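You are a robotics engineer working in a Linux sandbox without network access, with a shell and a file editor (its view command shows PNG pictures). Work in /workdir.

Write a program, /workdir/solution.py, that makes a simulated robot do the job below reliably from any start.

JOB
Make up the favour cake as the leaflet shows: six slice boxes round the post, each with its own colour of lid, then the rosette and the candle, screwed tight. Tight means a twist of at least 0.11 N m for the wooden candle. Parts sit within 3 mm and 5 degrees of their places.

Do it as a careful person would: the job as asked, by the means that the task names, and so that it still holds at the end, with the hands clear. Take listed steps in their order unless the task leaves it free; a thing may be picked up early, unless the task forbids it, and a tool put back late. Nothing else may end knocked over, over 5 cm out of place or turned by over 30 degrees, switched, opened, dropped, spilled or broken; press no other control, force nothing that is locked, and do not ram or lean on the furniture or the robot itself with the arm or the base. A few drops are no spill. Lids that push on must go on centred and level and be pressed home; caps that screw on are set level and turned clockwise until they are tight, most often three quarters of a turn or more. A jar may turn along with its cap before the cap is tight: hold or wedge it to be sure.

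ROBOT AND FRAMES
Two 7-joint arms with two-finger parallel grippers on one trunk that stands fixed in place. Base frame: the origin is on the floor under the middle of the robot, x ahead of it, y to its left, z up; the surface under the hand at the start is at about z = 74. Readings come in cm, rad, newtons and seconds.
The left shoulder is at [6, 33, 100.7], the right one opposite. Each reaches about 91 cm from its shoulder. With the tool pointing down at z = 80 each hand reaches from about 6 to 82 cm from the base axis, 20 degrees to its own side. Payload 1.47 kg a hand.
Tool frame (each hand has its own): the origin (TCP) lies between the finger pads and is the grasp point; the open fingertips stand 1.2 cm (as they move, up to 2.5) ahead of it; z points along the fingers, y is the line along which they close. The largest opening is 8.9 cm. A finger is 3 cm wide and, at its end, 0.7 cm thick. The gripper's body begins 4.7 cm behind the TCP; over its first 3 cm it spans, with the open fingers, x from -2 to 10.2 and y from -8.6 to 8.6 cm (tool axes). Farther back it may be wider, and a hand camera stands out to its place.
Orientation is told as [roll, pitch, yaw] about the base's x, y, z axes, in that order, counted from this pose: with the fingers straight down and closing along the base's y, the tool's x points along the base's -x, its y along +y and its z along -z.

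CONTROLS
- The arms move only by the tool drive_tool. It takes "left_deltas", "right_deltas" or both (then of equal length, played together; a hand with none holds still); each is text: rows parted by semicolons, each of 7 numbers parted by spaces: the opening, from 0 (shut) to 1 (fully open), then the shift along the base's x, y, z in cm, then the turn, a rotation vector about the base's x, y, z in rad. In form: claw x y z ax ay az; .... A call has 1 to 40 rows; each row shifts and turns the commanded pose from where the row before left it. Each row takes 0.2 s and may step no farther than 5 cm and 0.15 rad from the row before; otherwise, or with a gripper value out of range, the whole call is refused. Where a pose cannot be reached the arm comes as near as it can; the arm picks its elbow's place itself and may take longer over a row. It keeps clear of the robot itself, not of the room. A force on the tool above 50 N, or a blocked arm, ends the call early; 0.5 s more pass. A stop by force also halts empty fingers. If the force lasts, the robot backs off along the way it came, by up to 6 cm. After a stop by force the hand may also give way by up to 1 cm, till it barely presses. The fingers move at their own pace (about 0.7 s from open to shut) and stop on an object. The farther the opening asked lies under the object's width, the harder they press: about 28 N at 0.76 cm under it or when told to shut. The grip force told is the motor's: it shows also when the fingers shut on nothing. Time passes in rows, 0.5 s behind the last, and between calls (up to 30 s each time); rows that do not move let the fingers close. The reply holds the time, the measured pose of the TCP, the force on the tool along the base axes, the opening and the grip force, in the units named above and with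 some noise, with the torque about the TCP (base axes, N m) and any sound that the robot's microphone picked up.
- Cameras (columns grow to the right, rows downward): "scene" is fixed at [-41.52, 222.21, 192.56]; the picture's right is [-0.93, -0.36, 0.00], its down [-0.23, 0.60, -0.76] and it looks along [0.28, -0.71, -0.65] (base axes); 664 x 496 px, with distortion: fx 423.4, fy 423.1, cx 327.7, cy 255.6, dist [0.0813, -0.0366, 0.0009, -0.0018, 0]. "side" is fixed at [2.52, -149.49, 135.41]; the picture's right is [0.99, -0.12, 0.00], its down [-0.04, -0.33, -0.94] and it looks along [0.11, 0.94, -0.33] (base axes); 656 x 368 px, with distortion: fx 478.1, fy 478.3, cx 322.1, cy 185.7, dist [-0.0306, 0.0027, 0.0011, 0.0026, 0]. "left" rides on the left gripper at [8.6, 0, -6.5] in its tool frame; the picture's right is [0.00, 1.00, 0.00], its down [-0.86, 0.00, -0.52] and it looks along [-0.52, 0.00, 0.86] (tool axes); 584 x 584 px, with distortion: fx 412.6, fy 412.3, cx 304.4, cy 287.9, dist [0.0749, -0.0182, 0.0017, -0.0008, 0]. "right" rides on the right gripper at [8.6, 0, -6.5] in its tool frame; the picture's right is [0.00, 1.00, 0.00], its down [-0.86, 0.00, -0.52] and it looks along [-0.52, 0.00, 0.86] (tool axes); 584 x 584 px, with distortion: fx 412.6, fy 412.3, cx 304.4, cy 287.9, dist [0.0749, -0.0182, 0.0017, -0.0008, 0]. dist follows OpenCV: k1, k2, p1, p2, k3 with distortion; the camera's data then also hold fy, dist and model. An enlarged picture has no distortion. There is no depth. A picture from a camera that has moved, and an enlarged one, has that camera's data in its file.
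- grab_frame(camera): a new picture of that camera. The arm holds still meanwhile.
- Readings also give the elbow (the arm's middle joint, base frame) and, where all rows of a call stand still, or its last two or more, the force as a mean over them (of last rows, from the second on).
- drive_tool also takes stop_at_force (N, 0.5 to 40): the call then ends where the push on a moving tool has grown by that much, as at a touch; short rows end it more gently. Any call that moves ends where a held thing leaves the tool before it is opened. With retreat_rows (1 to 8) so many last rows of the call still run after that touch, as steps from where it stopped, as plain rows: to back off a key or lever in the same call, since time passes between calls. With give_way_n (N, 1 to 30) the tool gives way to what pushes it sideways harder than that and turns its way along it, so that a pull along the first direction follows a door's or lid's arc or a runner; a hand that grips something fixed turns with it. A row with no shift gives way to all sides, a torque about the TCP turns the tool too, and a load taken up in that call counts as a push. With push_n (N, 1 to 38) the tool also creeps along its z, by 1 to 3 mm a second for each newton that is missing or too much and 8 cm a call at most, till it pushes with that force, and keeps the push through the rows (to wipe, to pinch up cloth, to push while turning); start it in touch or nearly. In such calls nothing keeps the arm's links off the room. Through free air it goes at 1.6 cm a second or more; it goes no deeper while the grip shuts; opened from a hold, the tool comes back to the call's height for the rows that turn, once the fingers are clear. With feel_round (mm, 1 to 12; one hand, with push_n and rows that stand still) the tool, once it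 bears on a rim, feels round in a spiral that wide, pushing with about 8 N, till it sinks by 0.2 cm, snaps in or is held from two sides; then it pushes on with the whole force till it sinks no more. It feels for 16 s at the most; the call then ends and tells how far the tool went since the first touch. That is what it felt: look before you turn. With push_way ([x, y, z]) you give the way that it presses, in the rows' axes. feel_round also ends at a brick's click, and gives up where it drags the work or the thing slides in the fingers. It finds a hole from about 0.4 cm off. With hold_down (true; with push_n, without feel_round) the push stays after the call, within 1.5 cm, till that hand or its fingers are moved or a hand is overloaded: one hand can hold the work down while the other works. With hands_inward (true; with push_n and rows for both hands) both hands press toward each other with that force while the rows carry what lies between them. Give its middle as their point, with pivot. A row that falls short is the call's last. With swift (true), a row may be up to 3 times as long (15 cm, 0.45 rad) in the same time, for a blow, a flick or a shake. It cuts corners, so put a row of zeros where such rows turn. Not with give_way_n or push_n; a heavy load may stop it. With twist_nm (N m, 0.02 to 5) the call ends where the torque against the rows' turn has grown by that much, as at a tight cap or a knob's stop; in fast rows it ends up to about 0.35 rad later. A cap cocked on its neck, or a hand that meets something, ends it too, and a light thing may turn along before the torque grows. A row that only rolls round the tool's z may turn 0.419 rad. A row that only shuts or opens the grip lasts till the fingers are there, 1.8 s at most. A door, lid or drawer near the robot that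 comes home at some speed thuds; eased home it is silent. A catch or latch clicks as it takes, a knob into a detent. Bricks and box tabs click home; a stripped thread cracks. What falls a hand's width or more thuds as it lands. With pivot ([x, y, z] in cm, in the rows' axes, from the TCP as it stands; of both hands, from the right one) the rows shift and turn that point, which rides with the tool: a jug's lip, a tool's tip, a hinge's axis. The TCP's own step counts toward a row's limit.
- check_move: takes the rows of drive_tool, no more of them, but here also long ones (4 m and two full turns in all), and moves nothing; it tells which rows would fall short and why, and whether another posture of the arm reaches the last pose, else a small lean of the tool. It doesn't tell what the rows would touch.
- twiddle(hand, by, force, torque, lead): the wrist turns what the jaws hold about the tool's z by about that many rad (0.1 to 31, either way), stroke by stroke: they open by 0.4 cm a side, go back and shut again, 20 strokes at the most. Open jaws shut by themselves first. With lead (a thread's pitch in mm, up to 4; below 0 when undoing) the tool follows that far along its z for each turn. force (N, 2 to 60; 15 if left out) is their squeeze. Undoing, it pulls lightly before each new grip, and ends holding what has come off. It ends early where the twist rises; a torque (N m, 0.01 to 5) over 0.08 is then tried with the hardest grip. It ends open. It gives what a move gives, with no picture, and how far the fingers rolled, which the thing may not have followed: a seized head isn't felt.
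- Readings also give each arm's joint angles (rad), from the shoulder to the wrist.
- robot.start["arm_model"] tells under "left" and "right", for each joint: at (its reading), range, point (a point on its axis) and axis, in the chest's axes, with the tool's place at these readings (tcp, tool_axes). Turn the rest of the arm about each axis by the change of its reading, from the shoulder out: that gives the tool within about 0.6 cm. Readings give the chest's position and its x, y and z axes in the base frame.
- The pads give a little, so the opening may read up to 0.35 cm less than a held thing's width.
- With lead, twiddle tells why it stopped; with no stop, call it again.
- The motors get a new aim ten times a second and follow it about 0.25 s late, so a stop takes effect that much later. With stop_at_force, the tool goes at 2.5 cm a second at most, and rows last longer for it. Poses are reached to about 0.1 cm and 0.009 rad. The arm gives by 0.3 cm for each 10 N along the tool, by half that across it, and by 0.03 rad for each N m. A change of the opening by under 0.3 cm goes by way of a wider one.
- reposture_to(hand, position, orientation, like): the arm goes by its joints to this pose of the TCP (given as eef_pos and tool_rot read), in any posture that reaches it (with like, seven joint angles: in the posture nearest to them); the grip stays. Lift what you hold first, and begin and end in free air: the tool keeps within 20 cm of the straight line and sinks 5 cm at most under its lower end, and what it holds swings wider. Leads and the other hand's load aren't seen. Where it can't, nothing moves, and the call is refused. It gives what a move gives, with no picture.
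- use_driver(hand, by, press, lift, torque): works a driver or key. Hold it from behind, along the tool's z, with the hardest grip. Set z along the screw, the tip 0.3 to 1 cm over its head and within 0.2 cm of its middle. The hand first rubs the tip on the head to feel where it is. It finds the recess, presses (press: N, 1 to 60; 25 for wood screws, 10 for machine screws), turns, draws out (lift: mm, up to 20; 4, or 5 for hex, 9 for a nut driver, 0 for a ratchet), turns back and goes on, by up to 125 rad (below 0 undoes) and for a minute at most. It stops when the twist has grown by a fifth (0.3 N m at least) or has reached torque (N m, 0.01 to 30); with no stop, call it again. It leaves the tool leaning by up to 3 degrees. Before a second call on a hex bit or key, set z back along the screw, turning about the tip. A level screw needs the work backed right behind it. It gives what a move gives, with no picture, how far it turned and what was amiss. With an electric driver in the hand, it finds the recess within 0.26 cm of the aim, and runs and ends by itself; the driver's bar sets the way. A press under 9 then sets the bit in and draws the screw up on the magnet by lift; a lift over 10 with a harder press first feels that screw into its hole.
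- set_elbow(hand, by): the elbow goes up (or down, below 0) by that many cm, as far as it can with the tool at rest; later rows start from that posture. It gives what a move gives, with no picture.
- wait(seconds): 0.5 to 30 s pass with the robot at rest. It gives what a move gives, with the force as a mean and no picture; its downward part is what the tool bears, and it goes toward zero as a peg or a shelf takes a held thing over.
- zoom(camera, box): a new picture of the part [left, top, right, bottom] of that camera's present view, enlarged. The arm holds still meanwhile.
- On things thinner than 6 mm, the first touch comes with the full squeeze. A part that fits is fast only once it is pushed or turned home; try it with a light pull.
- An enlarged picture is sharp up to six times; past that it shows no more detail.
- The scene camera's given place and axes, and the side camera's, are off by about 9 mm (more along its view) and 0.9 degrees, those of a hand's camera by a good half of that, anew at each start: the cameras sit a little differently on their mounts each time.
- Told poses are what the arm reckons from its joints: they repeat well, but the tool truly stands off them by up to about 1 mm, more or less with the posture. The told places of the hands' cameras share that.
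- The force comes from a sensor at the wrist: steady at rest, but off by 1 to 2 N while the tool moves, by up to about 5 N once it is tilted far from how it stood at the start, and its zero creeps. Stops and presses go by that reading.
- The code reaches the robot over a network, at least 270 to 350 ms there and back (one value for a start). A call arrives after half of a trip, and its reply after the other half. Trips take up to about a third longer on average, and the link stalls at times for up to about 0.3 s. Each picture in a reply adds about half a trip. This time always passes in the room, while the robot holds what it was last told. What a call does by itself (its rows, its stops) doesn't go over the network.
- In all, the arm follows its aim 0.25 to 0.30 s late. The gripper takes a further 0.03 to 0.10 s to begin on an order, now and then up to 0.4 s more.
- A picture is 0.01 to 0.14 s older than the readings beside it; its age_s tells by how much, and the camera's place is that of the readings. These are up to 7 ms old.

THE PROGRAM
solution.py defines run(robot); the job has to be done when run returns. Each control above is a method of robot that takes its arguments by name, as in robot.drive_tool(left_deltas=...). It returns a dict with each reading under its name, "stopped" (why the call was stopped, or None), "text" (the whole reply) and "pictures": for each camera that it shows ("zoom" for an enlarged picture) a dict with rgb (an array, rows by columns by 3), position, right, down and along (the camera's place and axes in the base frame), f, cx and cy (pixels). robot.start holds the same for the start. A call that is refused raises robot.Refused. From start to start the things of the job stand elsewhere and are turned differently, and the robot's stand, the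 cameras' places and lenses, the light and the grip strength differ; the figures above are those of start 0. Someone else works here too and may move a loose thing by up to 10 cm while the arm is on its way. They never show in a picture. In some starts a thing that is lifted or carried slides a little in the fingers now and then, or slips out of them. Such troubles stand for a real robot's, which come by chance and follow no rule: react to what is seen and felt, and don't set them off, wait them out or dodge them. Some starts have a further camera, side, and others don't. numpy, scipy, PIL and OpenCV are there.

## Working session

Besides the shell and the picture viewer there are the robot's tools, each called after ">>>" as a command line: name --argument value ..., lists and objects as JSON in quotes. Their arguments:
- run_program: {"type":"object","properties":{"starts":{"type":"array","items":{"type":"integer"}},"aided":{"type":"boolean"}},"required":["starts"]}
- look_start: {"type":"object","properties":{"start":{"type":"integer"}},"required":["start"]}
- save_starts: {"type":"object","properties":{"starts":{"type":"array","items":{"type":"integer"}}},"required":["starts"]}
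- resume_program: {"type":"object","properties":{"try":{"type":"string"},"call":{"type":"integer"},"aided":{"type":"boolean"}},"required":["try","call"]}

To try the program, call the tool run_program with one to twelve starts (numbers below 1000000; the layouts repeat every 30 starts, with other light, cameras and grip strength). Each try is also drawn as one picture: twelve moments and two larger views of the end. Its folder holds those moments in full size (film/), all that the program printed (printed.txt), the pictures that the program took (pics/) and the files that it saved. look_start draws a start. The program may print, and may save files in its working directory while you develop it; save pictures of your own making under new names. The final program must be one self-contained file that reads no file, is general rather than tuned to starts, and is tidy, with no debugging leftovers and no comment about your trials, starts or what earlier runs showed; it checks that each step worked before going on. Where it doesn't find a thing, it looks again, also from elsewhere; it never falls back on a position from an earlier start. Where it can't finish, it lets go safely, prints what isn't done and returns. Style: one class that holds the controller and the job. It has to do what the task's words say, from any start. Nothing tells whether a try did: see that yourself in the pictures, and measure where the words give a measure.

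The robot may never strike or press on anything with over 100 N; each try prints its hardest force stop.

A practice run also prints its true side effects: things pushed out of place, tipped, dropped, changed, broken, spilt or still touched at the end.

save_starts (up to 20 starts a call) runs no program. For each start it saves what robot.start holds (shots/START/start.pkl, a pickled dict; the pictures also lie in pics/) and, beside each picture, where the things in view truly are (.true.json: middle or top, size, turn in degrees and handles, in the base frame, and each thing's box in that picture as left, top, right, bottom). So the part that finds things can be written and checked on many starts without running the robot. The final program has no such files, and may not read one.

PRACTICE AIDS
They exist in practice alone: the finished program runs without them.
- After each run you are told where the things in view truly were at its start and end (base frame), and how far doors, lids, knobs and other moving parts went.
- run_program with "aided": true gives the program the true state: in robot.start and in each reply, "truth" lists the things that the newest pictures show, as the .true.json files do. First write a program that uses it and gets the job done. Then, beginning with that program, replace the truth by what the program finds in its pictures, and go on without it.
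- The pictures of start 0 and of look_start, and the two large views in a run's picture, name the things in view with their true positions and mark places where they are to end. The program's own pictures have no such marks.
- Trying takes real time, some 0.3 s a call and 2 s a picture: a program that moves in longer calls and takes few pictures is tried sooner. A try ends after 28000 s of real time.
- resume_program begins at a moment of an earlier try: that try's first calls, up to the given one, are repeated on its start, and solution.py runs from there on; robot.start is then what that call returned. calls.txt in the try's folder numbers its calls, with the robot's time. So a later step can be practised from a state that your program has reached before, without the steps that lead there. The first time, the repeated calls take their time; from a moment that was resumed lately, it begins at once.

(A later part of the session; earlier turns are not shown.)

```bash
cd /workdir; for r in runs/*_start3 runs/*_start12; do echo $r; grep -v "^left_\|^right_\|^chest\|^time_s" $r/printed.txt | sed -n '/roll/,$p' | grep -v "grip\|move err" | sed 's/q7.*stopped in/STOP/; s/q7 [-0-9.]*//' | cut -c1-150 | awk 'NR<7||NR>22'; done
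```

```text
runs/007_start3
  76.5 right roll 1.32 yaw 0.501 [39.41, 1.2, 86.36] F [0.2, 0.1, 0.3] T [-0.03, 0.03, 0.0] w 2.96 0.2   []
  83.4 right roll -5.00 yaw 1.780 [39.38, 1.24, 86.31] F [-0.2, -0.2, 0.4] T [0.02, -0.02, 0.0] w 2.0 27.9   []
      TRUE wooden candle [39.3, 1.3, 85.1] -2.0 0 [81.8, 88.4]
      TRUE cake board [39.3, 1.3, 78.1] -166.0 0 [74.0, 82.1]
  89.7 right roll 5.00 yaw 0.494 [39.41, 1.16, 86.35] F [-0.3, -0.2, 0.5] T [0.01, -0.04, 0.01] w 2.96 0.1   []
  97.0 right roll -5.00 yaw 1.784 [39.28, 1.35, 86.26] F [-0.2, -0.2, 0.5] T [0.02, -0.03, 0.01] w 1.95 27.4   []
      TRUE wooden candle [39.3, 1.5, 84.6] 7.0 0 [81.3, 87.9]
      TRUE cake board [39.3, 1.5, 78.0] 22.0 0 [74.0, 82.1]
 155.9 right roll 5.01 yaw 0.497 [39.29, 1.45, 85.79] F [-0.4, 0.1, 0.2] T [-0.01, -0.05, 0.01] w 2.96 0.0   []
 166.4 right roll -5.00 yaw 1.779 [39.33, 1.45, 85.8] F [0.0, 0.0, 0.1] T [0.0, 0.01, 0.01] w 2.0 27.8   []
      TRUE wooden candle [39.3, 1.4, 84.6] 80.0 0 [81.3, 87.9]
      TRUE cake board [39.3, 1.4, 78.1] -91.0 0 [74.0, 82.1]
 172.1 right roll 5.00 yaw 0.494 [39.34, 1.52, 85.88] F [-0.3, 0.1, 0.3] T [-0.03, -0.04, 0.0] w 2.96 0.0   []
 184.3 right roll -5.00 yaw 1.785 [39.28, 1.36, 85.59] F [-0.2, 0.0, 0.2] T [0.0, -0.03, 0.01] w 2.0 28.0   []
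      TRUE wooden candle [39.3, 1.4, 84.5] 154.0 0 [81.2, 87.8]
      TRUE cake board [39.3, 1.4, 78.1] -95.0 0 [74.0, 82.1]
 190.8 right roll 5.00 yaw 0.503 [39.31, 1.36, 85.61] F [0.0, -0.3, 0.2] T [0.04, -0.01, 0.01] w 2.96 0.1   []
 200.4 right roll -5.00 yaw 2.161 [39.29, 1.44, 85.55] F [0.0, -0.3, 0.7] T [0.02, -0.06, -0.03] w 2.0 28.2 STOP row 24 (right hand): the torque grew 
      TRUE wooden candle [39.3, 1.5, 84.4] -111.0 0 [81.1, 87.7]
      TRUE cake board [39.3, 1.5, 78.0] -95.0 0 [74.0, 82.1]
 205.6 right roll 4.62 yaw 0.499 [39.28, 1.47, 85.49] F [-0.4, 0.2, 0.3] T [-0.04, -0.05, 0.0] w 2.96 0.0   []
 210.2 right roll -0.06 yaw 0.435 [39.32, 1.42, 85.59] F [-0.4, 0.2, 0.4] T [-0.06, -0.1, 0.05] w 2.0 27.5   []
 211.6 right roll -0.06 yaw 0.372 [39.27, 1.51, 85.58] F [0.2, -0.3, 0.5] T [-0.02, 0.02, 0.04] w 2.0 27.8   []
 213.1 right roll -0.06 yaw 0.314 [39.27, 1.47, 85.58] F [-0.6, 0.7, 0.4] T [0.0, 0.0, 0.02] w 2.0 28.0   []
 214.5 right roll -0.06 yaw 0.255 [39.27, 1.47, 85.58] F [0.0, -0.2, 0.2] T [0.01, -0.02, 0.06] w 2.0 27.8   []
 215.9 right roll -0.06 yaw 0.196 [39.26, 1.47, 85.58] F [-0.5, 0.0, 0.2] T [-0.02, -0.04, 0.03] w 2.0 28.3   []
      TRUE wooden candle [39.2, 1.5, 84.4] -127.0 0 [81.1, 87.7]
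      TRUE cake board [39.2, 1.5, 78.0] -104.0 0 [74.0, 82.1]
 217.9 right roll -0.06 yaw 0.131 [39.45, 1.61, 85.39] F [-4.7, -5.9, 21.9] T [-0.12, 0.11, -0.01] w 1.95 28.2   []
 219.3 right roll -0.06 yaw 0.071 [39.51, 1.62, 85.21] F [-3.5, -5.9, 22.9] T [-0.13, 0.13, 0.07] w 1.95 28.2   []
 220.8 right roll -0.06 yaw 0.017 [39.57, 1.62, 85.08] F [-3.8, -6.6, 24.1] T [-0.2, 0.11, 0.06] w 2.0 28.2   []
 222.2 right roll -0.06 yaw -0.045 [39.59, 1.63, 85.06] F [-3.9, -5.7, 23.7] T [-0.21, 0.12, 0.09] w 2.0 27.5   []
      TRUE wooden candle [39.4, 1.6, 84.4] -131.0 0 [81.1, 87.7]
      TRUE cake board [39.4, 1.6, 78.0] -105.0 0 [74.0, 82.1]
 224.1 right roll -0.06 yaw -0.105 [39.61, 1.62, 85.05] F [-2.5, -4.4, 23.1] T [-0.21, 0.01, 0.09] w 2.0 27.9   []
 225.6 right roll -0.06 yaw -0.161 [39.63, 1.64, 85.06] F [-2.1, -5.2, 23.5] T [-0.22, 0.1, 0.13] w 2.0 28.2   []
 227.0 right roll -0.06 yaw -0.222 [39.64, 1.63, 85.05] F [-2.0, -5.7, 23.3] T [-0.14, 0.14, 0.1] w 2.0 27.7   []
 228.4 right roll -0.06 yaw -0.281 [39.67, 1.62, 85.05] F [-2.8, -6.1, 25.0] T [-0.19, 0.08, 0.15] w 2.0 27.8   []
      TRUE wooden candle [39.4, 1.7, 84.4] -136.0 0 [81.1, 87.7]
      TRUE cake board [39.4, 1.7, 78.0] -105.0 0 [74.0, 82.1]
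 230.4 right roll -0.06 yaw -0.347 [39.69, 1.6, 85.03] F [-3.2, -7.1, 25.5] T [-0.16, 0.08, 0.19] w 1.95 27.5   []
 231.8 right roll -0.06 yaw -0.403 [39.72, 1.59, 85.03] F [-2.1, -7.3, 23.9] T [-0.17, 0.11, 0.24] w 1.95 27.9   []
 233.2 right roll -0.06 yaw -0.462 [39.73, 1.57, 85.02] F [-1.9, -7.2, 23.5] T [-0.26, 0.04, 0.21] w 2.0 28.2   []
 234.7 right roll -0.06 yaw -0.520 [39.72, 1.57, 85.0] F [-2.0, -7.0, 23.1] T [-0.13, 0.08, 0.14] w 2.0 28.0   []
      TRUE wooden candle [39.4, 1.8, 84.4] -140.0 0 [81.1, 87.7]
      TRUE cake board [39.4, 1.8, 78.0] -105.0 0 [74.0, 82.1]
 236.6 right roll -0.06 yaw -0.588 [39.76, 1.56, 84.99] F [-0.9, -6.9, 24.8] T [-0.23, 0.22, 0.13] w 2.0 28.0   []
 238.1 right roll -0.06 yaw -0.642 [39.77, 1.54, 84.98] F [-1.0, -6.7, 24.7] T [-0.19, 0.1, 0.18] w 2.0 28.3   []
 239.5 right roll -0.06 yaw -0.707 [39.74, 1.54, 84.98] F [-2.6, -7.9, 25.1] T [-0.14, 0.15, 0.07] w 1.95 28.1   []
 241.0 right roll -0.06 yaw -0.759 [39.71, 1.57, 84.97] F [-1.6, -7.3, 23.3] T [-0.2, 0.16, 0.19] w 1.95 28.0   []
      TRUE wooden candle [39.4, 1.8, 84.4] -141.0 0 [81.1, 87.7]
      TRUE cake board [39.4, 1.8, 78.0] -105.0 0 [74.0, 82.1]
 242.9 right roll -0.06 yaw -0.826 [39.64, 1.58, 84.95] F [-2.9, -7.6, 25.1] T [-0.19, 0.19, 0.19] w 2.0 28.0   []
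 244.3 right roll -0.06 yaw -0.883 [39.6, 1.61, 84.95] F [-3.7, -6.0, 24.9] T [-0.14, 0.2, 0.17] w 2.0 28.4   []
 245.9 right roll -0.06 yaw -0.939 [39.59, 1.65, 84.97] F [-4.1, -6.7, 24.1] T [-0.19, 0.11, 0.24] w 2.0 27.6   []
 247.4 right roll -0.06 yaw -1.005 [39.57, 1.68, 84.97] F [-4.1, -5.5, 23.4] T [-0.2, 0.19, 0.16] w 2.0 27.5   []
      TRUE wooden candle [39.5, 1.9, 84.4] -142.0 0 [81.1, 87.7]
      TRUE cake board [39.5, 1.9, 78.0] -105.0 0 [74.0, 82.1]
 249.3 right roll -0.06 yaw -1.061 [39.53, 1.73, 84.95] F [-4.7, -5.6, 25.1] T [-0.11, 0.27, 0.09] w 1.95 27.9   []
 250.7 right roll -0.06 yaw -1.117 [39.52, 1.78, 84.95] F [-4.9, -4.0, 24.6] T [-0.21, 0.19, 0.19] w 1.95 27.7   []
 252.2 right roll -0.06 yaw -1.175 [39.53, 1.76, 84.95] F [-4.1, -4.0, 24.1] T [-0.09, 0.05, 0.22] w 2.0 28.1   []
 253.6 right roll -0.06 yaw -1.237 [39.53, 1.74, 84.96] F [-3.8, -4.5, 25.7] T [-0.17, 0.31, 0.2] w 2.0 28.0   []
      TRUE wooden candle [39.5, 1.9, 84.4] -144.0 0 [81.1, 87.7]
      TRUE cake board [39.5, 1.9, 78.0] -105.0 0 [74.0, 82.1]
right joints allow a turn about the tool's z of: [4.189, -2.618]
runs/007_start12
  75.7 left roll 3.43 yaw -1.473 [46.58, 0.32, 85.97] F [-0.2, 0.0, -0.1] T [0.01, -0.02, 0.0] w 2.96 0.1   []
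  82.9 left roll -5.00 yaw -0.197 [46.66, 0.26, 86.02] F [0.6, 0.2, -0.1] T [0.02, 0.03, 0.01] w 2.0 28.0   []
      TRUE wooden candle [46.5, 0.3, 85.0] -107.0 0 [81.7, 88.3]
      TRUE cake board [46.5, 0.3, 78.0] -100.0 0 [74.0, 82.1]
  88.5 left roll 5.00 yaw -1.473 [46.62, 0.27, 86.07] F [0.0, 0.1, -0.3] T [0.0, 0.0, 0.0] w 2.96 0.0   []
  94.8 left roll -5.00 yaw -0.206 [46.47, 0.32, 85.83] F [0.3, -0.1, 0.0] T [0.01, 0.06, 0.01] w 2.0 28.5   []
      TRUE wooden candle [46.4, 0.2, 84.6] -100.0 0 [81.3, 87.9]
      TRUE cake board [46.4, 0.2, 78.0] 62.0 0 [74.0, 82.1]
 153.2 left roll 5.00 yaw -1.480 [46.44, 0.23, 85.5] F [-0.1, -0.1, 0.1] T [0.03, -0.02, 0.0] w 2.96 0.0   []
 163.8 left roll -5.00 yaw -0.190 [46.43, 0.26, 85.34] F [0.2, 0.0, 0.1] T [0.01, 0.03, 0.0] w 2.0 28.3   []
      TRUE wooden candle [46.4, 0.2, 84.5] -26.0 0 [81.2, 87.8]
      TRUE cake board [46.4, 0.2, 78.1] -2.0 0 [74.0, 82.1]
 169.4 left roll 5.00 yaw -1.478 [46.43, 0.15, 85.52] F [-0.1, 0.0, 0.1] T [0.01, -0.01, 0.0] w 2.96 0.0   []
 178.1 left roll -5.00 yaw -0.197 [46.39, 0.28, 85.2] F [-0.2, -0.2, 0.2] T [0.0, -0.01, -0.02] w 2.0 27.8   []
      TRUE wooden candle [46.4, 0.3, 84.4] 47.0 0 [81.1, 87.7]
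      TRUE cake board [46.4, 0.3, 78.0] -13.0 0 [74.0, 82.1]
 183.6 left roll 5.00 yaw -1.478 [46.41, 0.25, 85.3] F [0.0, -0.3, -0.1] T [0.05, 0.0, 0.0] w 2.96 0.1   []
 192.7 left roll -5.00 yaw -0.195 [46.41, 0.3, 85.13] F [-0.1, -0.1, 0.1] T [0.02, -0.02, 0.0] w 1.96 28.0   []
      TRUE wooden candle [46.4, 0.3, 84.4] 124.0 0 [81.1, 87.7]
      TRUE cake board [46.4, 0.3, 78.0] -137.0 0 [74.0, 82.1]
 198.4 left roll 5.00 yaw -1.475 [46.34, 0.3, 85.2] F [-0.1, -0.2, 0.3] T [0.03, -0.01, 0.0] w 2.96 0.1   []
 202.6 left roll -5.00 yaw -1.644 [46.48, 0.26, 85.08] F [0.1, -0.2, 0.2] T [-0.02, 0.04, -0.05] w 1.96 27.9 STOP row 3 (left hand): the torque grew b
      TRUE wooden candle [46.5, 0.3, 84.4] 114.0 0 [81.1, 87.7]
      TRUE cake board [46.5, 0.3, 78.0] -146.0 0 [74.0, 82.1]
 205.8 left roll 0.17 yaw -1.475 [46.48, 0.27, 85.07] F [0.0, 0.0, 0.3] T [0.0, 0.0, 0.0] w 2.96 0.0   []
 210.2 left roll -0.06 yaw -1.537 [46.5, 0.32, 85.09] F [0.8, 0.2, 0.4] T [0.03, 0.0, 0.03] w 2.0 28.0   []
 211.7 left roll -0.06 yaw -1.593 [46.48, 0.31, 85.1] F [-0.2, 0.2, 0.4] T [0.0, -0.01, 0.03] w 2.0 27.4   []
 213.2 left roll -0.06 yaw -1.658 [46.49, 0.3, 85.1] F [-0.2, -0.1, 0.2] T [0.01, -0.01, 0.05] w 2.0 27.1   []
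 214.7 left roll -0.06 yaw -1.714 [46.49, 0.3, 85.1] F [-0.1, -0.4, 0.2] T [0.0, -0.04, 0.05] w 2.0 28.0   []
 216.2 left roll -0.06 yaw -1.775 [46.49, 0.32, 85.1] F [-0.4, 0.3, 0.3] T [0.02, -0.02, 0.03] w 2.0 27.8   []
      TRUE wooden candle [46.5, 0.3, 84.4] 99.0 0 [81.1, 87.7]
      TRUE cake board [46.5, 0.3, 78.0] -160.0 0 [74.0, 82.1]
 218.2 left roll -0.06 yaw -1.834 [46.61, 0.2, 85.09] F [-4.4, 3.4, 16.6] T [0.09, 0.26, 0.08] w 2.0 27.5   []
 219.7 left roll -0.06 yaw -1.899 [46.61, 0.18, 85.08] F [-4.1, 1.8, 14.6] T [0.12, 0.25, 0.08] w 1.96 27.4   []
 221.2 left roll -0.06 yaw -1.957 [46.61, 0.15, 85.08] F [-5.1, 3.2, 16.5] T [0.08, 0.18, 0.13] w 1.96 27.9   []
 222.7 left roll -0.06 yaw -2.014 [46.63, 0.1, 85.08] F [-3.8, 2.4, 14.2] T [0.05, 0.15, 0.17] w 1.96 28.2   []
      TRUE wooden candle [46.7, 0.2, 84.4] 93.0 0 [81.1, 87.7]
      TRUE cake board [46.7, 0.2, 78.0] -161.0 0 [74.0, 82.1]
 225.2 left roll -0.06 yaw -2.077 [46.63, 0.07, 85.07] F [-2.6, 0.5, 14.2] T [0.23, 0.27, 0.04] w 2.0 27.8   []
 226.7 left roll -0.06 yaw -2.134 [46.62, 0.07, 85.07] F [-2.9, 0.8, 14.2] T [0.08, 0.19, 0.18] w 2.0 28.0   []
 228.1 left roll -0.06 yaw -2.192 [46.63, 0.09, 85.07] F [-3.3, 2.0, 15.7] T [0.13, 0.09, 0.1] w 2.0 28.2   []
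 229.6 left roll -0.06 yaw -2.257 [46.65, 0.1, 85.06] F [-4.4, 2.3, 15.0] T [0.17, 0.16, 0.12] w 2.0 28.2   []
      TRUE wooden candle [46.7, 0.2, 84.4] 89.0 0 [81.1, 87.7]
      TRUE cake board [46.7, 0.2, 78.0] -161.0 0 [74.0, 82.1]
 231.6 left roll -0.06 yaw -2.314 [46.67, 0.1, 85.05] F [-4.3, 2.0, 14.9] T [0.15, 0.24, 0.1] w 2.0 28.1   []
 233.2 left roll -0.06 yaw -2.375 [46.66, 0.09, 85.04] F [-3.1, 0.2, 13.9] T [0.1, 0.16, 0.16] w 1.96 28.0   []
 234.7 left roll -0.06 yaw -2.435 [46.67, 0.11, 85.03] F [-3.7, 2.3, 14.6] T [0.13, 0.16, 0.14] w 2.0 28.1   []
 236.2 left roll -0.06 yaw -2.494 [46.67, 0.12, 85.05] F [-1.7, 1.1, 13.5] T [0.09, 0.06, 0.15] w 2.0 27.5   []
      TRUE wooden candle [46.8, 0.1, 84.4] 88.0 0 [81.1, 87.7]
      TRUE cake board [46.8, 0.1, 78.0] -161.0 0 [74.0, 82.1]
 238.4 left roll -0.06 yaw -2.555 [46.7, 0.14, 85.04] F [-4.1, 2.9, 16.4] T [0.11, 0.13, 0.13] w 2.0 27.9   []
 239.9 left roll -0.06 yaw -2.616 [46.73, 0.15, 85.03] F [-3.5, 3.1, 15.9] T [0.13, 0.04, 0.11] w 2.0 28.0   []
 241.4 left roll -0.06 yaw -2.676 [46.75, 0.15, 85.04] F [-0.8, 1.9, 14.8] T [0.17, 0.09, 0.17] w 2.0 27.8   []
 243.0 left roll -0.06 yaw -2.735 [46.78, 0.16, 85.04] F [-0.7, 1.9, 14.8] T [0.18, 0.04, 0.13] w 1.96 28.0   []
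      TRUE wooden candle [46.8, 0.1, 84.4] 87.0 0 [81.1, 87.7]
      TRUE cake board [46.8, 0.1, 78.0] -161.0 0 [74.0, 82.1]
 244.9 left roll -0.06 yaw -2.793 [46.81, 0.18, 85.03] F [-2.2, 1.4, 14.8] T [0.14, 0.03, 0.15] w 2.0 27.8   []
 246.4 left roll -0.06 yaw -2.853 [46.81, 0.18, 85.03] F [-0.6, 1.6, 14.4] T [0.1, 0.12, 0.16] w 2.0 28.0   []
 247.9 left roll -0.06 yaw -2.916 [46.83, 0.17, 85.02] F [-1.5, 3.0, 16.5] T [0.11, 0.03, 0.15] w 2.0 27.8   []
 249.4 left roll -0.06 yaw -2.976 [46.86, 0.17, 85.01] F [-0.8, 1.2, 14.1] T [0.13, 0.09, 0.11] w 2.0 27.6   []
      TRUE wooden candle [46.8, 0.1, 84.4] 86.0 0 [81.1, 87.7]
      TRUE cake board [46.8, 0.1, 78.0] -161.0 0 [74.0, 82.1]
 251.3 left roll -0.06 yaw -3.035 [46.85, 0.16, 85.01] F [-2.7, 2.2, 16.3] T [0.13, 0.07, 0.12] w 1.96 28.0   []
 252.8 left roll -0.06 yaw -3.094 [46.85, 0.15, 85.0] F [-0.6, 2.1, 14.2] T [0.15, 0.08, 0.17] w 1.96 28.6   []
 254.4 left roll -0.06 yaw 3.129 [46.86, 0.14, 85.0] F [-1.0, 2.0, 14.5] T [0.12, -0.04, 0.21] w 2.0 28.5   []
 255.8 left roll -0.06 yaw 3.068 [46.91, 0.08, 85.0] F [-0.9, 1.5, 14.2] T [0.11, 0.01, 0.16] w 2.0 27.9   []
      TRUE wooden candle [46.8, 0.1, 84.4] 84.0 0 [81.1, 87.7]
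      TRUE cake board [46.8, 0.1, 78.0] -161.0 0 [74.0, 82.1]
left joints allow a turn about the tool's z of: [4.363, -2.443]
```

```bash
cd /workdir; ls; ls dev runs view; cat dev/aided1.py
```

```text
dev
explore_base.py
geomfit.py
pics
runs
sheet.py
shots
solution.py
start0
tools_layout.py
view
dev:
aided1.py
colstat.py

runs:
003_start0
004_start0
005_start0
006_start0
007_start12
007_start3

view:
a.jpg
a.png
b.jpg
sheet0.jpg
sheet1.jpg
sheet2.jpg
import pickle
from types import SimpleNamespace as Record
import numpy as np
from scipy.spatial.transform import Rotation
HANDS=('left','right'); SIDE={'left':1,'right':-1}
TOOL_DOWN=np.diag([-1.,1,-1])
TABLE=74.0
def frame(p=(0,0,0),yaw=0.,rot=None):
    T=np.eye(4); T[:3,3]=p; T[:3,:3]=Rotation.from_rotvec([0,0,yaw]).as_matrix() if rot is None else rot; return T
def turn(v): return Rotation.from_rotvec(v).as_matrix()
def apply(T,P): return np.asarray(P)@T[:3,:3].T+T[:3,3]
def heading(T): return np.arctan2(T[1,0],T[0,0])
def wrap(a): return (a+np.pi)%(2*np.pi)-np.pi
def raised(T,dz): return frame((0,0,dz))@T
def tip(w): return np.sqrt(5.5**2-(w/2-.89)**2)-3.0
inv=np.linalg.inv
NRM=np.array([[1,0],[-.5,.866],[-1,0],[-.5,-.866]]); OFF=np.array([3.4,2.22,3.4,2.22])
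HEXN=np.array([[np.cos(a),np.sin(a)] for a in np.arange(6)*np.pi/3])
GRIP={'box':(.53,2.2),'lid':(1.7,3.6),'rosette':(2.4,4.2),'candle':(2.0,4.0)}
class Job:
    def __init__(s,robot):
        s.robot=robot; s.state=robot.start; s.claw={h:1. for h in HANDS}; s.shots=[]
        s.shoulder={h:np.array([6,33*SIDE[h],100.7]) for h in HANDS}
    def tool(s,h): return frame(s.state[h+'_eef_pos'],rot=Rotation.from_euler('xyz',s.state[h+'_tool_rot']).as_matrix()@TOOL_DOWN)
    def azimuth(s,h,T): d=T[:3,3]-s.shoulder[h]; return np.arctan2(d[1],d[0])
    def coords(s,h,T,q7=0.):
        R=T[:3,:3]@TOOL_DOWN; ax=np.cross([0,0,1],R[:,2]); n=np.linalg.norm(ax)
        lean=ax*(np.arctan2(n,R[2,2])/n if n>1e-9 else 1)
        mid=s.azimuth(h,T)+SIDE[h]*(np.pi+q7-0.25)
        return np.r_[T[:3,3],lean[:2],mid+wrap(heading(turn(-lean)@R)-mid)]
    def rows(s,h,path,step,start=None):
        a=s.coords(h,s.tool(h),s.state[h+'_joint angles'][6]); pts=[a]
        for T in path:
            b=s.coords(h,T); d=b-a
            n=int(max(np.linalg.norm(d[:3])/step,(abs(d[5])+np.linalg.norm(d[3:5]))/0.14))+1
            pts+=[a+d*k/n for k in range(1,n+1)]; a=b
        R=[turn([c[3],c[4],0])@turn([0,0,c[5]]) for c in pts]
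        return [np.r_[pts[i+1][:3]-pts[i][:3],Rotation.from_matrix(R[i+1]@R[i].T).as_rotvec()] for i in range(len(pts)-1)]
    def text(s,h,rows): return '; '.join('%.4f '%s.claw[h]+' '.join('%.5f'%v for v in r) for r in rows)
    def move(s,h,*path,step=4.,hold=1,**kw):
        rows=s.rows(h,path,step)+[np.zeros(6)]*hold
        for i in range(0,len(rows),40):
            s.state=s.robot.drive_tool(**{h+'_deltas':s.text(h,rows[i:i+40])},**kw)
            if s.state['stopped']: break
        e=inv(path[-1])@s.tool(h); s.rep(h,'move err %s %.3f'%((s.tool(h)[:3,3]-path[-1][:3,3]).round(2),Rotation.from_matrix(e[:3,:3]).magnitude()))
        return s.state['stopped']
    def grip(s,h,w):
        s.claw[h]=min(1,w/8.9); s.state=s.robot.drive_tool(**{h+'_deltas':s.text(h,[np.zeros(6)]*2)}); s.rep(h,'grip')
    def rep(s,h,tag):
        r=s.state; snd=[l for l in r['text'].split('\n') if 'sound' in l.lower() or 'hear' in l.lower()]
        print('%6.1f'%r['time_s'],h,tag,r[h+'_eef_pos'],'F',r[h+'_force'],'T',r[h+'_wrist_torque'],'w',r[h+'_grip_width'],r[h+'_finger_force'],'q7',r[h+'_joint angles'][6],(r['stopped'] or '')[:90],snd)
    def slack(s,h,T):
        z=T[:3,2]; d=T[:3,3]-24.7*z-s.shoulder[h]; a=d@z
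        reach=64.0-np.hypot(a,np.sqrt(d@d-a*a)-7.6)
        rel=SIDE[h]*(s.coords(h,T)[5]-s.azimuth(h,T))
        return min(reach,10*(rel-.3),10*(2*np.pi-.8-rel))
    def hand_points(s,w):
        t=tip(w); P=[]
        for back,th in((0,.7),(1,.7),(1.6,1.3),(2.8,1.3),(3.8,2.),(5,2.),(6,3.2),(7.5,4.2),(9,4.2)):
            P+=[(x,sg*(w/2+y),t-back) for x in(-1.55,0,1.55) for y in (0,th) for sg in(1,-1)]
        P+=[(x,y,z) for z,a in((-4.7,2.8),(-9,3.5),(-15,4.5),(-22,5.5)) for x in(-a,0,a) for y in(-5,-2.5,0,2.5,5)]
        P+=[(x,y,z) for x,z in((7.3,-7),(9.8,-5.6),(11.2,-8),(9,-9.5),(6,-10.5)) for y in(-1.4,1.4)]
        return np.array(P)
    def distance(s,part,P):
        q=apply(inv(part.pose),P); z=q[:,2]; r=np.hypot(q[:,0],q[:,1]); d=(q[:,:2]@NRM.T-OFF).max(1)
        if part.kind=='box': return np.minimum(np.maximum(np.abs(d+.27)-.27,z-4.4),np.maximum(d,z-.4))
        if part.kind=='lid': return np.minimum(np.maximum(d,z-1.5),np.maximum(np.hypot(q[:,0]-1,q[:,1])-.85,z-3.2))
        if part.kind=='rosette': return np.minimum(np.maximum(r-2.7,z-.3),np.maximum(r-1.2,z-1.4))
        if part.kind=='candle': return np.maximum(r-1,z-6.6)
        d=(q[:,:2]@HEXN.T).max(1)
        return np.minimum.reduce([np.maximum(d-8.95,z-1.65),np.maximum(d-1.25,z-5.7),np.maximum(r-.4,z-8.1)])
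    def clearance(s,P,skip):
        return min(s.distance(p,P).min() for p in s.parts if p is not skip)
    def grasps(s,part):
        w=GRIP[part.kind][0]; out=[]
        for lean in np.radians([0,10,-10,20,-20,30,-30,40,-40,48,-48]):
            if part.kind=='box':
                sites=[(np.array([.787+2.345*np.cos(a),2.345*np.sin(a),2.0+.9*abs(np.sin(lean))]),a+f*np.pi/2,0 if a==0 else .5,-1.2*np.sin(lean)) for a in(0,2*np.pi/3,-2*np.pi/3) for f in(1,-1)]
            else:
                sh=np.clip(2.5*lean,-.9,.9) if part.kind!='candle' else 0
                z={'lid':1.75,'rosette':.5,'candle':1.8}[part.kind]+(1.55-abs(sh))*abs(np.sin(lean))
                sites=[(np.array([1. if part.kind=='lid' else 0,0,z]),a,0,-sh) for a in np.arange(24)*np.pi/12]
            for c,yaw,cost,sh in sites:
                R=turn([0,0,yaw])@turn([0,lean,0])@TOOL_DOWN
                G=frame(c-R@[sh,0,tip(w)],rot=R)
                out.append(Record(pose=G,lean=lean,cost=cost+10*abs(lean)))
        return out
    def margin(s,h,part,G,at):
        T=at@G.pose; sl=min(s.slack(h,T),s.slack(h,raised(T,9)))
        if sl<0: return -1
        cl=s.clearance(apply(T,s.hand_points(GRIP[part.kind][1])),part)
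        return min(sl/2+.1,cl-.4)
    def plan(s,part,goal,maxlean):
        best=None
        for G in s.grasps(part):
            if abs(G.lean)>maxlean: continue
            for h in HANDS:
                m=s.margin(h,part,G,part.pose)
                if m<0: continue
                m=min(m,s.margin(h,part,G,goal))
                if m<0: continue
                c=G.cost-min(m,1.5)+.01*np.linalg.norm(part.pose[:3,3]-s.shoulder[h])+.1*abs(wrap(heading(part.pose)*0+s.coords(h,goal@G.pose)[5]-s.coords(h,part.pose@G.pose)[5]))
                if best is None or c<best[0]: best=(c,h,G,m)
        return best
    def truth(s,cam='scene',name=''):
        r=s.robot.grab_frame(camera=cam); t=r['truth']; t=t['things'] if isinstance(t,dict) else t; s.t=t[:15]
        if cam!='scene': s.shots.append(dict(name=name,hand=cam,pic=r['pictures'][cam],tool=s.tool(cam),width=s.state[cam+'_grip_width'],truth=s.t))
        P=[]
        for x in s.t:
            n=x['name'].split(); P.append(Record(kind=n[-1],colour=n[0],pose=frame([*x['centre'][:2],x['foot_top_z'][0]],np.radians(x['yaw']))))
        if not hasattr(s,'parts'): s.parts=P
        for a,b in zip(s.parts,P): a.pose=b.pose
    def show(s,*parts):
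        for p in parts:
            t=s.t[[i for i,q in enumerate(s.parts) if q is p][0]]; print('      TRUE',t['name'],t['centre'],t['yaw'],t['tilt'],t['foot_top_z'])
    def park(s,h):
        T=s.tool(h); s.move(h,raised(T,max(0,95-T[2,3])),s.view_pose(h,[34,46*SIDE[h],112]))
    def view_pose(s,h,p,yaw=np.pi,lean=.543):
        R=turn([0,0,yaw])@turn([0,lean,0])@TOOL_DOWN; return frame(np.array(p)-R@[8.6,0,-6.5],rot=R)
    def use(s,h):
        if s.active not in(None,h): s.park(s.active)
        s.active=h
    def pick(s,h,part,G):
        s.use(h); s.claw[h]=GRIP[part.kind][1]/8.9
        T=part.pose@G.pose; cur=s.tool(h)
        s.move(h,raised(cur,max(0,87-cur[2,3])),raised(T,87-T[2,3])); s.truth(h,'pre_'+part.kind); s.show(part)
        T=part.pose@G.pose
        s.move(h,T,step=2); s.grip(h,0)
        s.move(h,raised(T,9.5),step=2); s.truth(h,'held_'+part.kind); s.show(part)
    def transfer(s,part,goalf,maxlean=.2):
        best=s.plan(part,goalf(),maxlean)
        if best is None:
            opts=[]
            for x in range(34,66,5):
                for y in range(-40,41,5):
                    P=np.array([[x,y,TABLE]]); c=s.clearance(P,part)
                    if c>8: opts.append((np.hypot(x-part.pose[0,3],y-part.pose[1,3]),x,y))
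            for _,x,y in sorted(opts):
                spot=frame([x,y,TABLE],heading(part.pose)); b=s.plan(part,spot,1)
                if b: break
            _,h,G,m=b; print('STAGE',part.colour,part.kind,h,G.lean,m,x,y); s.pick(h,part,G)
            T=spot@G.pose; s.move(h,raised(T,9.5),raised(T,1),step=3); s.move(h,raised(T,-.3),step=.3,stop_at_force=3); s.grip(h,GRIP[part.kind][1]); s.move(h,raised(T,9),step=2); s.truth(h,'staged'); s.show(part)
            best=s.plan(part,goalf(),maxlean)
        _,h,G,m=best; print('PLAN',part.colour,part.kind,h,G.lean,m)
        s.pick(h,part,G); T=goalf()@G.pose
        s.move(h,raised(T,max(TABLE+9.5-goalf()[2,3],2.5)),step=3); s.truth(h,'over_'+part.kind); s.show(part,s.parts[0])
        return h,G
    def run(s):
        s.active=None; s.truth()
        for h in HANDS: s.park(h)
        for h in HANDS:
            s.use(h)
            for x,y in((42,42),(74,42),(74,12),(42,12)):
                s.move(h,s.view_pose(h,[x,y*SIDE[h],112])); s.truth(h,'survey')
        board=s.parts[0]; print(s.robot.check_move(right_deltas='1 80 0 0 0 0 0; 1 -70 0 0 0 0 0')['text'])
        slot=lambda k,z:board.pose@frame(yaw=k*np.pi/3)@frame([4.75,0,z])
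        for k in range(6):
            p=s.parts[1+2*k]; h,G=s.transfer(p,lambda:slot(k,.8))
            T=slot(k,.8)@G.pose; s.move(h,raised(T,6),step=2);s.move(h,raised(T,1.5),step=1,stop_at_force=4); s.truth(h,'low_box'); s.move(h,raised(T,-.3),step=.3,stop_at_force=4)
            s.grip(h,2.2); s.move(h,raised(T,8),step=2); s.truth(h,'placed_box'); s.show(p,board)
        for k in range(6):
            p=s.parts[2+2*k]; h,G=s.transfer(p,lambda:slot(k,4.2))
            T=slot(k,4.2)@G.pose; s.move(h,raised(T,1.7),step=1); s.truth(h,'low_lid'); s.move(h,raised(T,-.3),step=.2,stop_at_force=3)
            s.move(h,raised(T,-.6),step=.2,stop_at_force=10); s.truth(); s.show(p)
            s.grip(h,3.6); s.move(h,raised(T,6),step=2); s.truth(h,'placed_lid'); s.show(p,board)
        p=s.parts[13]; goal=lambda:board.pose@frame([0,0,5.7],heading(p.pose)-heading(board.pose)); h,G=s.transfer(p,goal,.01)
        T=goal()@G.pose; s.move(h,raised(T,2.9),step=1); s.truth(h,'low_rosette'); s.move(h,raised(T,-.3),step=.2,stop_at_force=3); s.grip(h,4.2); s.move(h,raised(T,6),step=2); s.truth(h,'placed_rosette'); s.show(p,board)
        p=s.parts[14]; goal=lambda:board.pose@frame([0,0,7.1],heading(p.pose)-heading(board.pose)); h,G=s.transfer(p,goal,.01)
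        T=goal()@G.pose; s.move(h,raised(T,1.5),step=1); s.truth(h,'low_candle'); s.move(h,raised(T,-.3),step=.2,stop_at_force=3); s.truth(h,'on_candle'); s.show(p,board)
        for i in range(4):
            s.state=s.robot.twiddle(hand=h,by=12.,force=15,torque=0.16,lead=1.25); print(s.state['text']); s.truth(h,'tw'); s.show(p,board)
        s.grip(h,4.2); s.move(h,raised(s.tool(h),8),step=2); s.truth(h,'done')
def run(robot):
    j=Job(robot)
    try: j.run()
    finally: pickle.dump(j.shots,open('shots.pkl','wb'))
```

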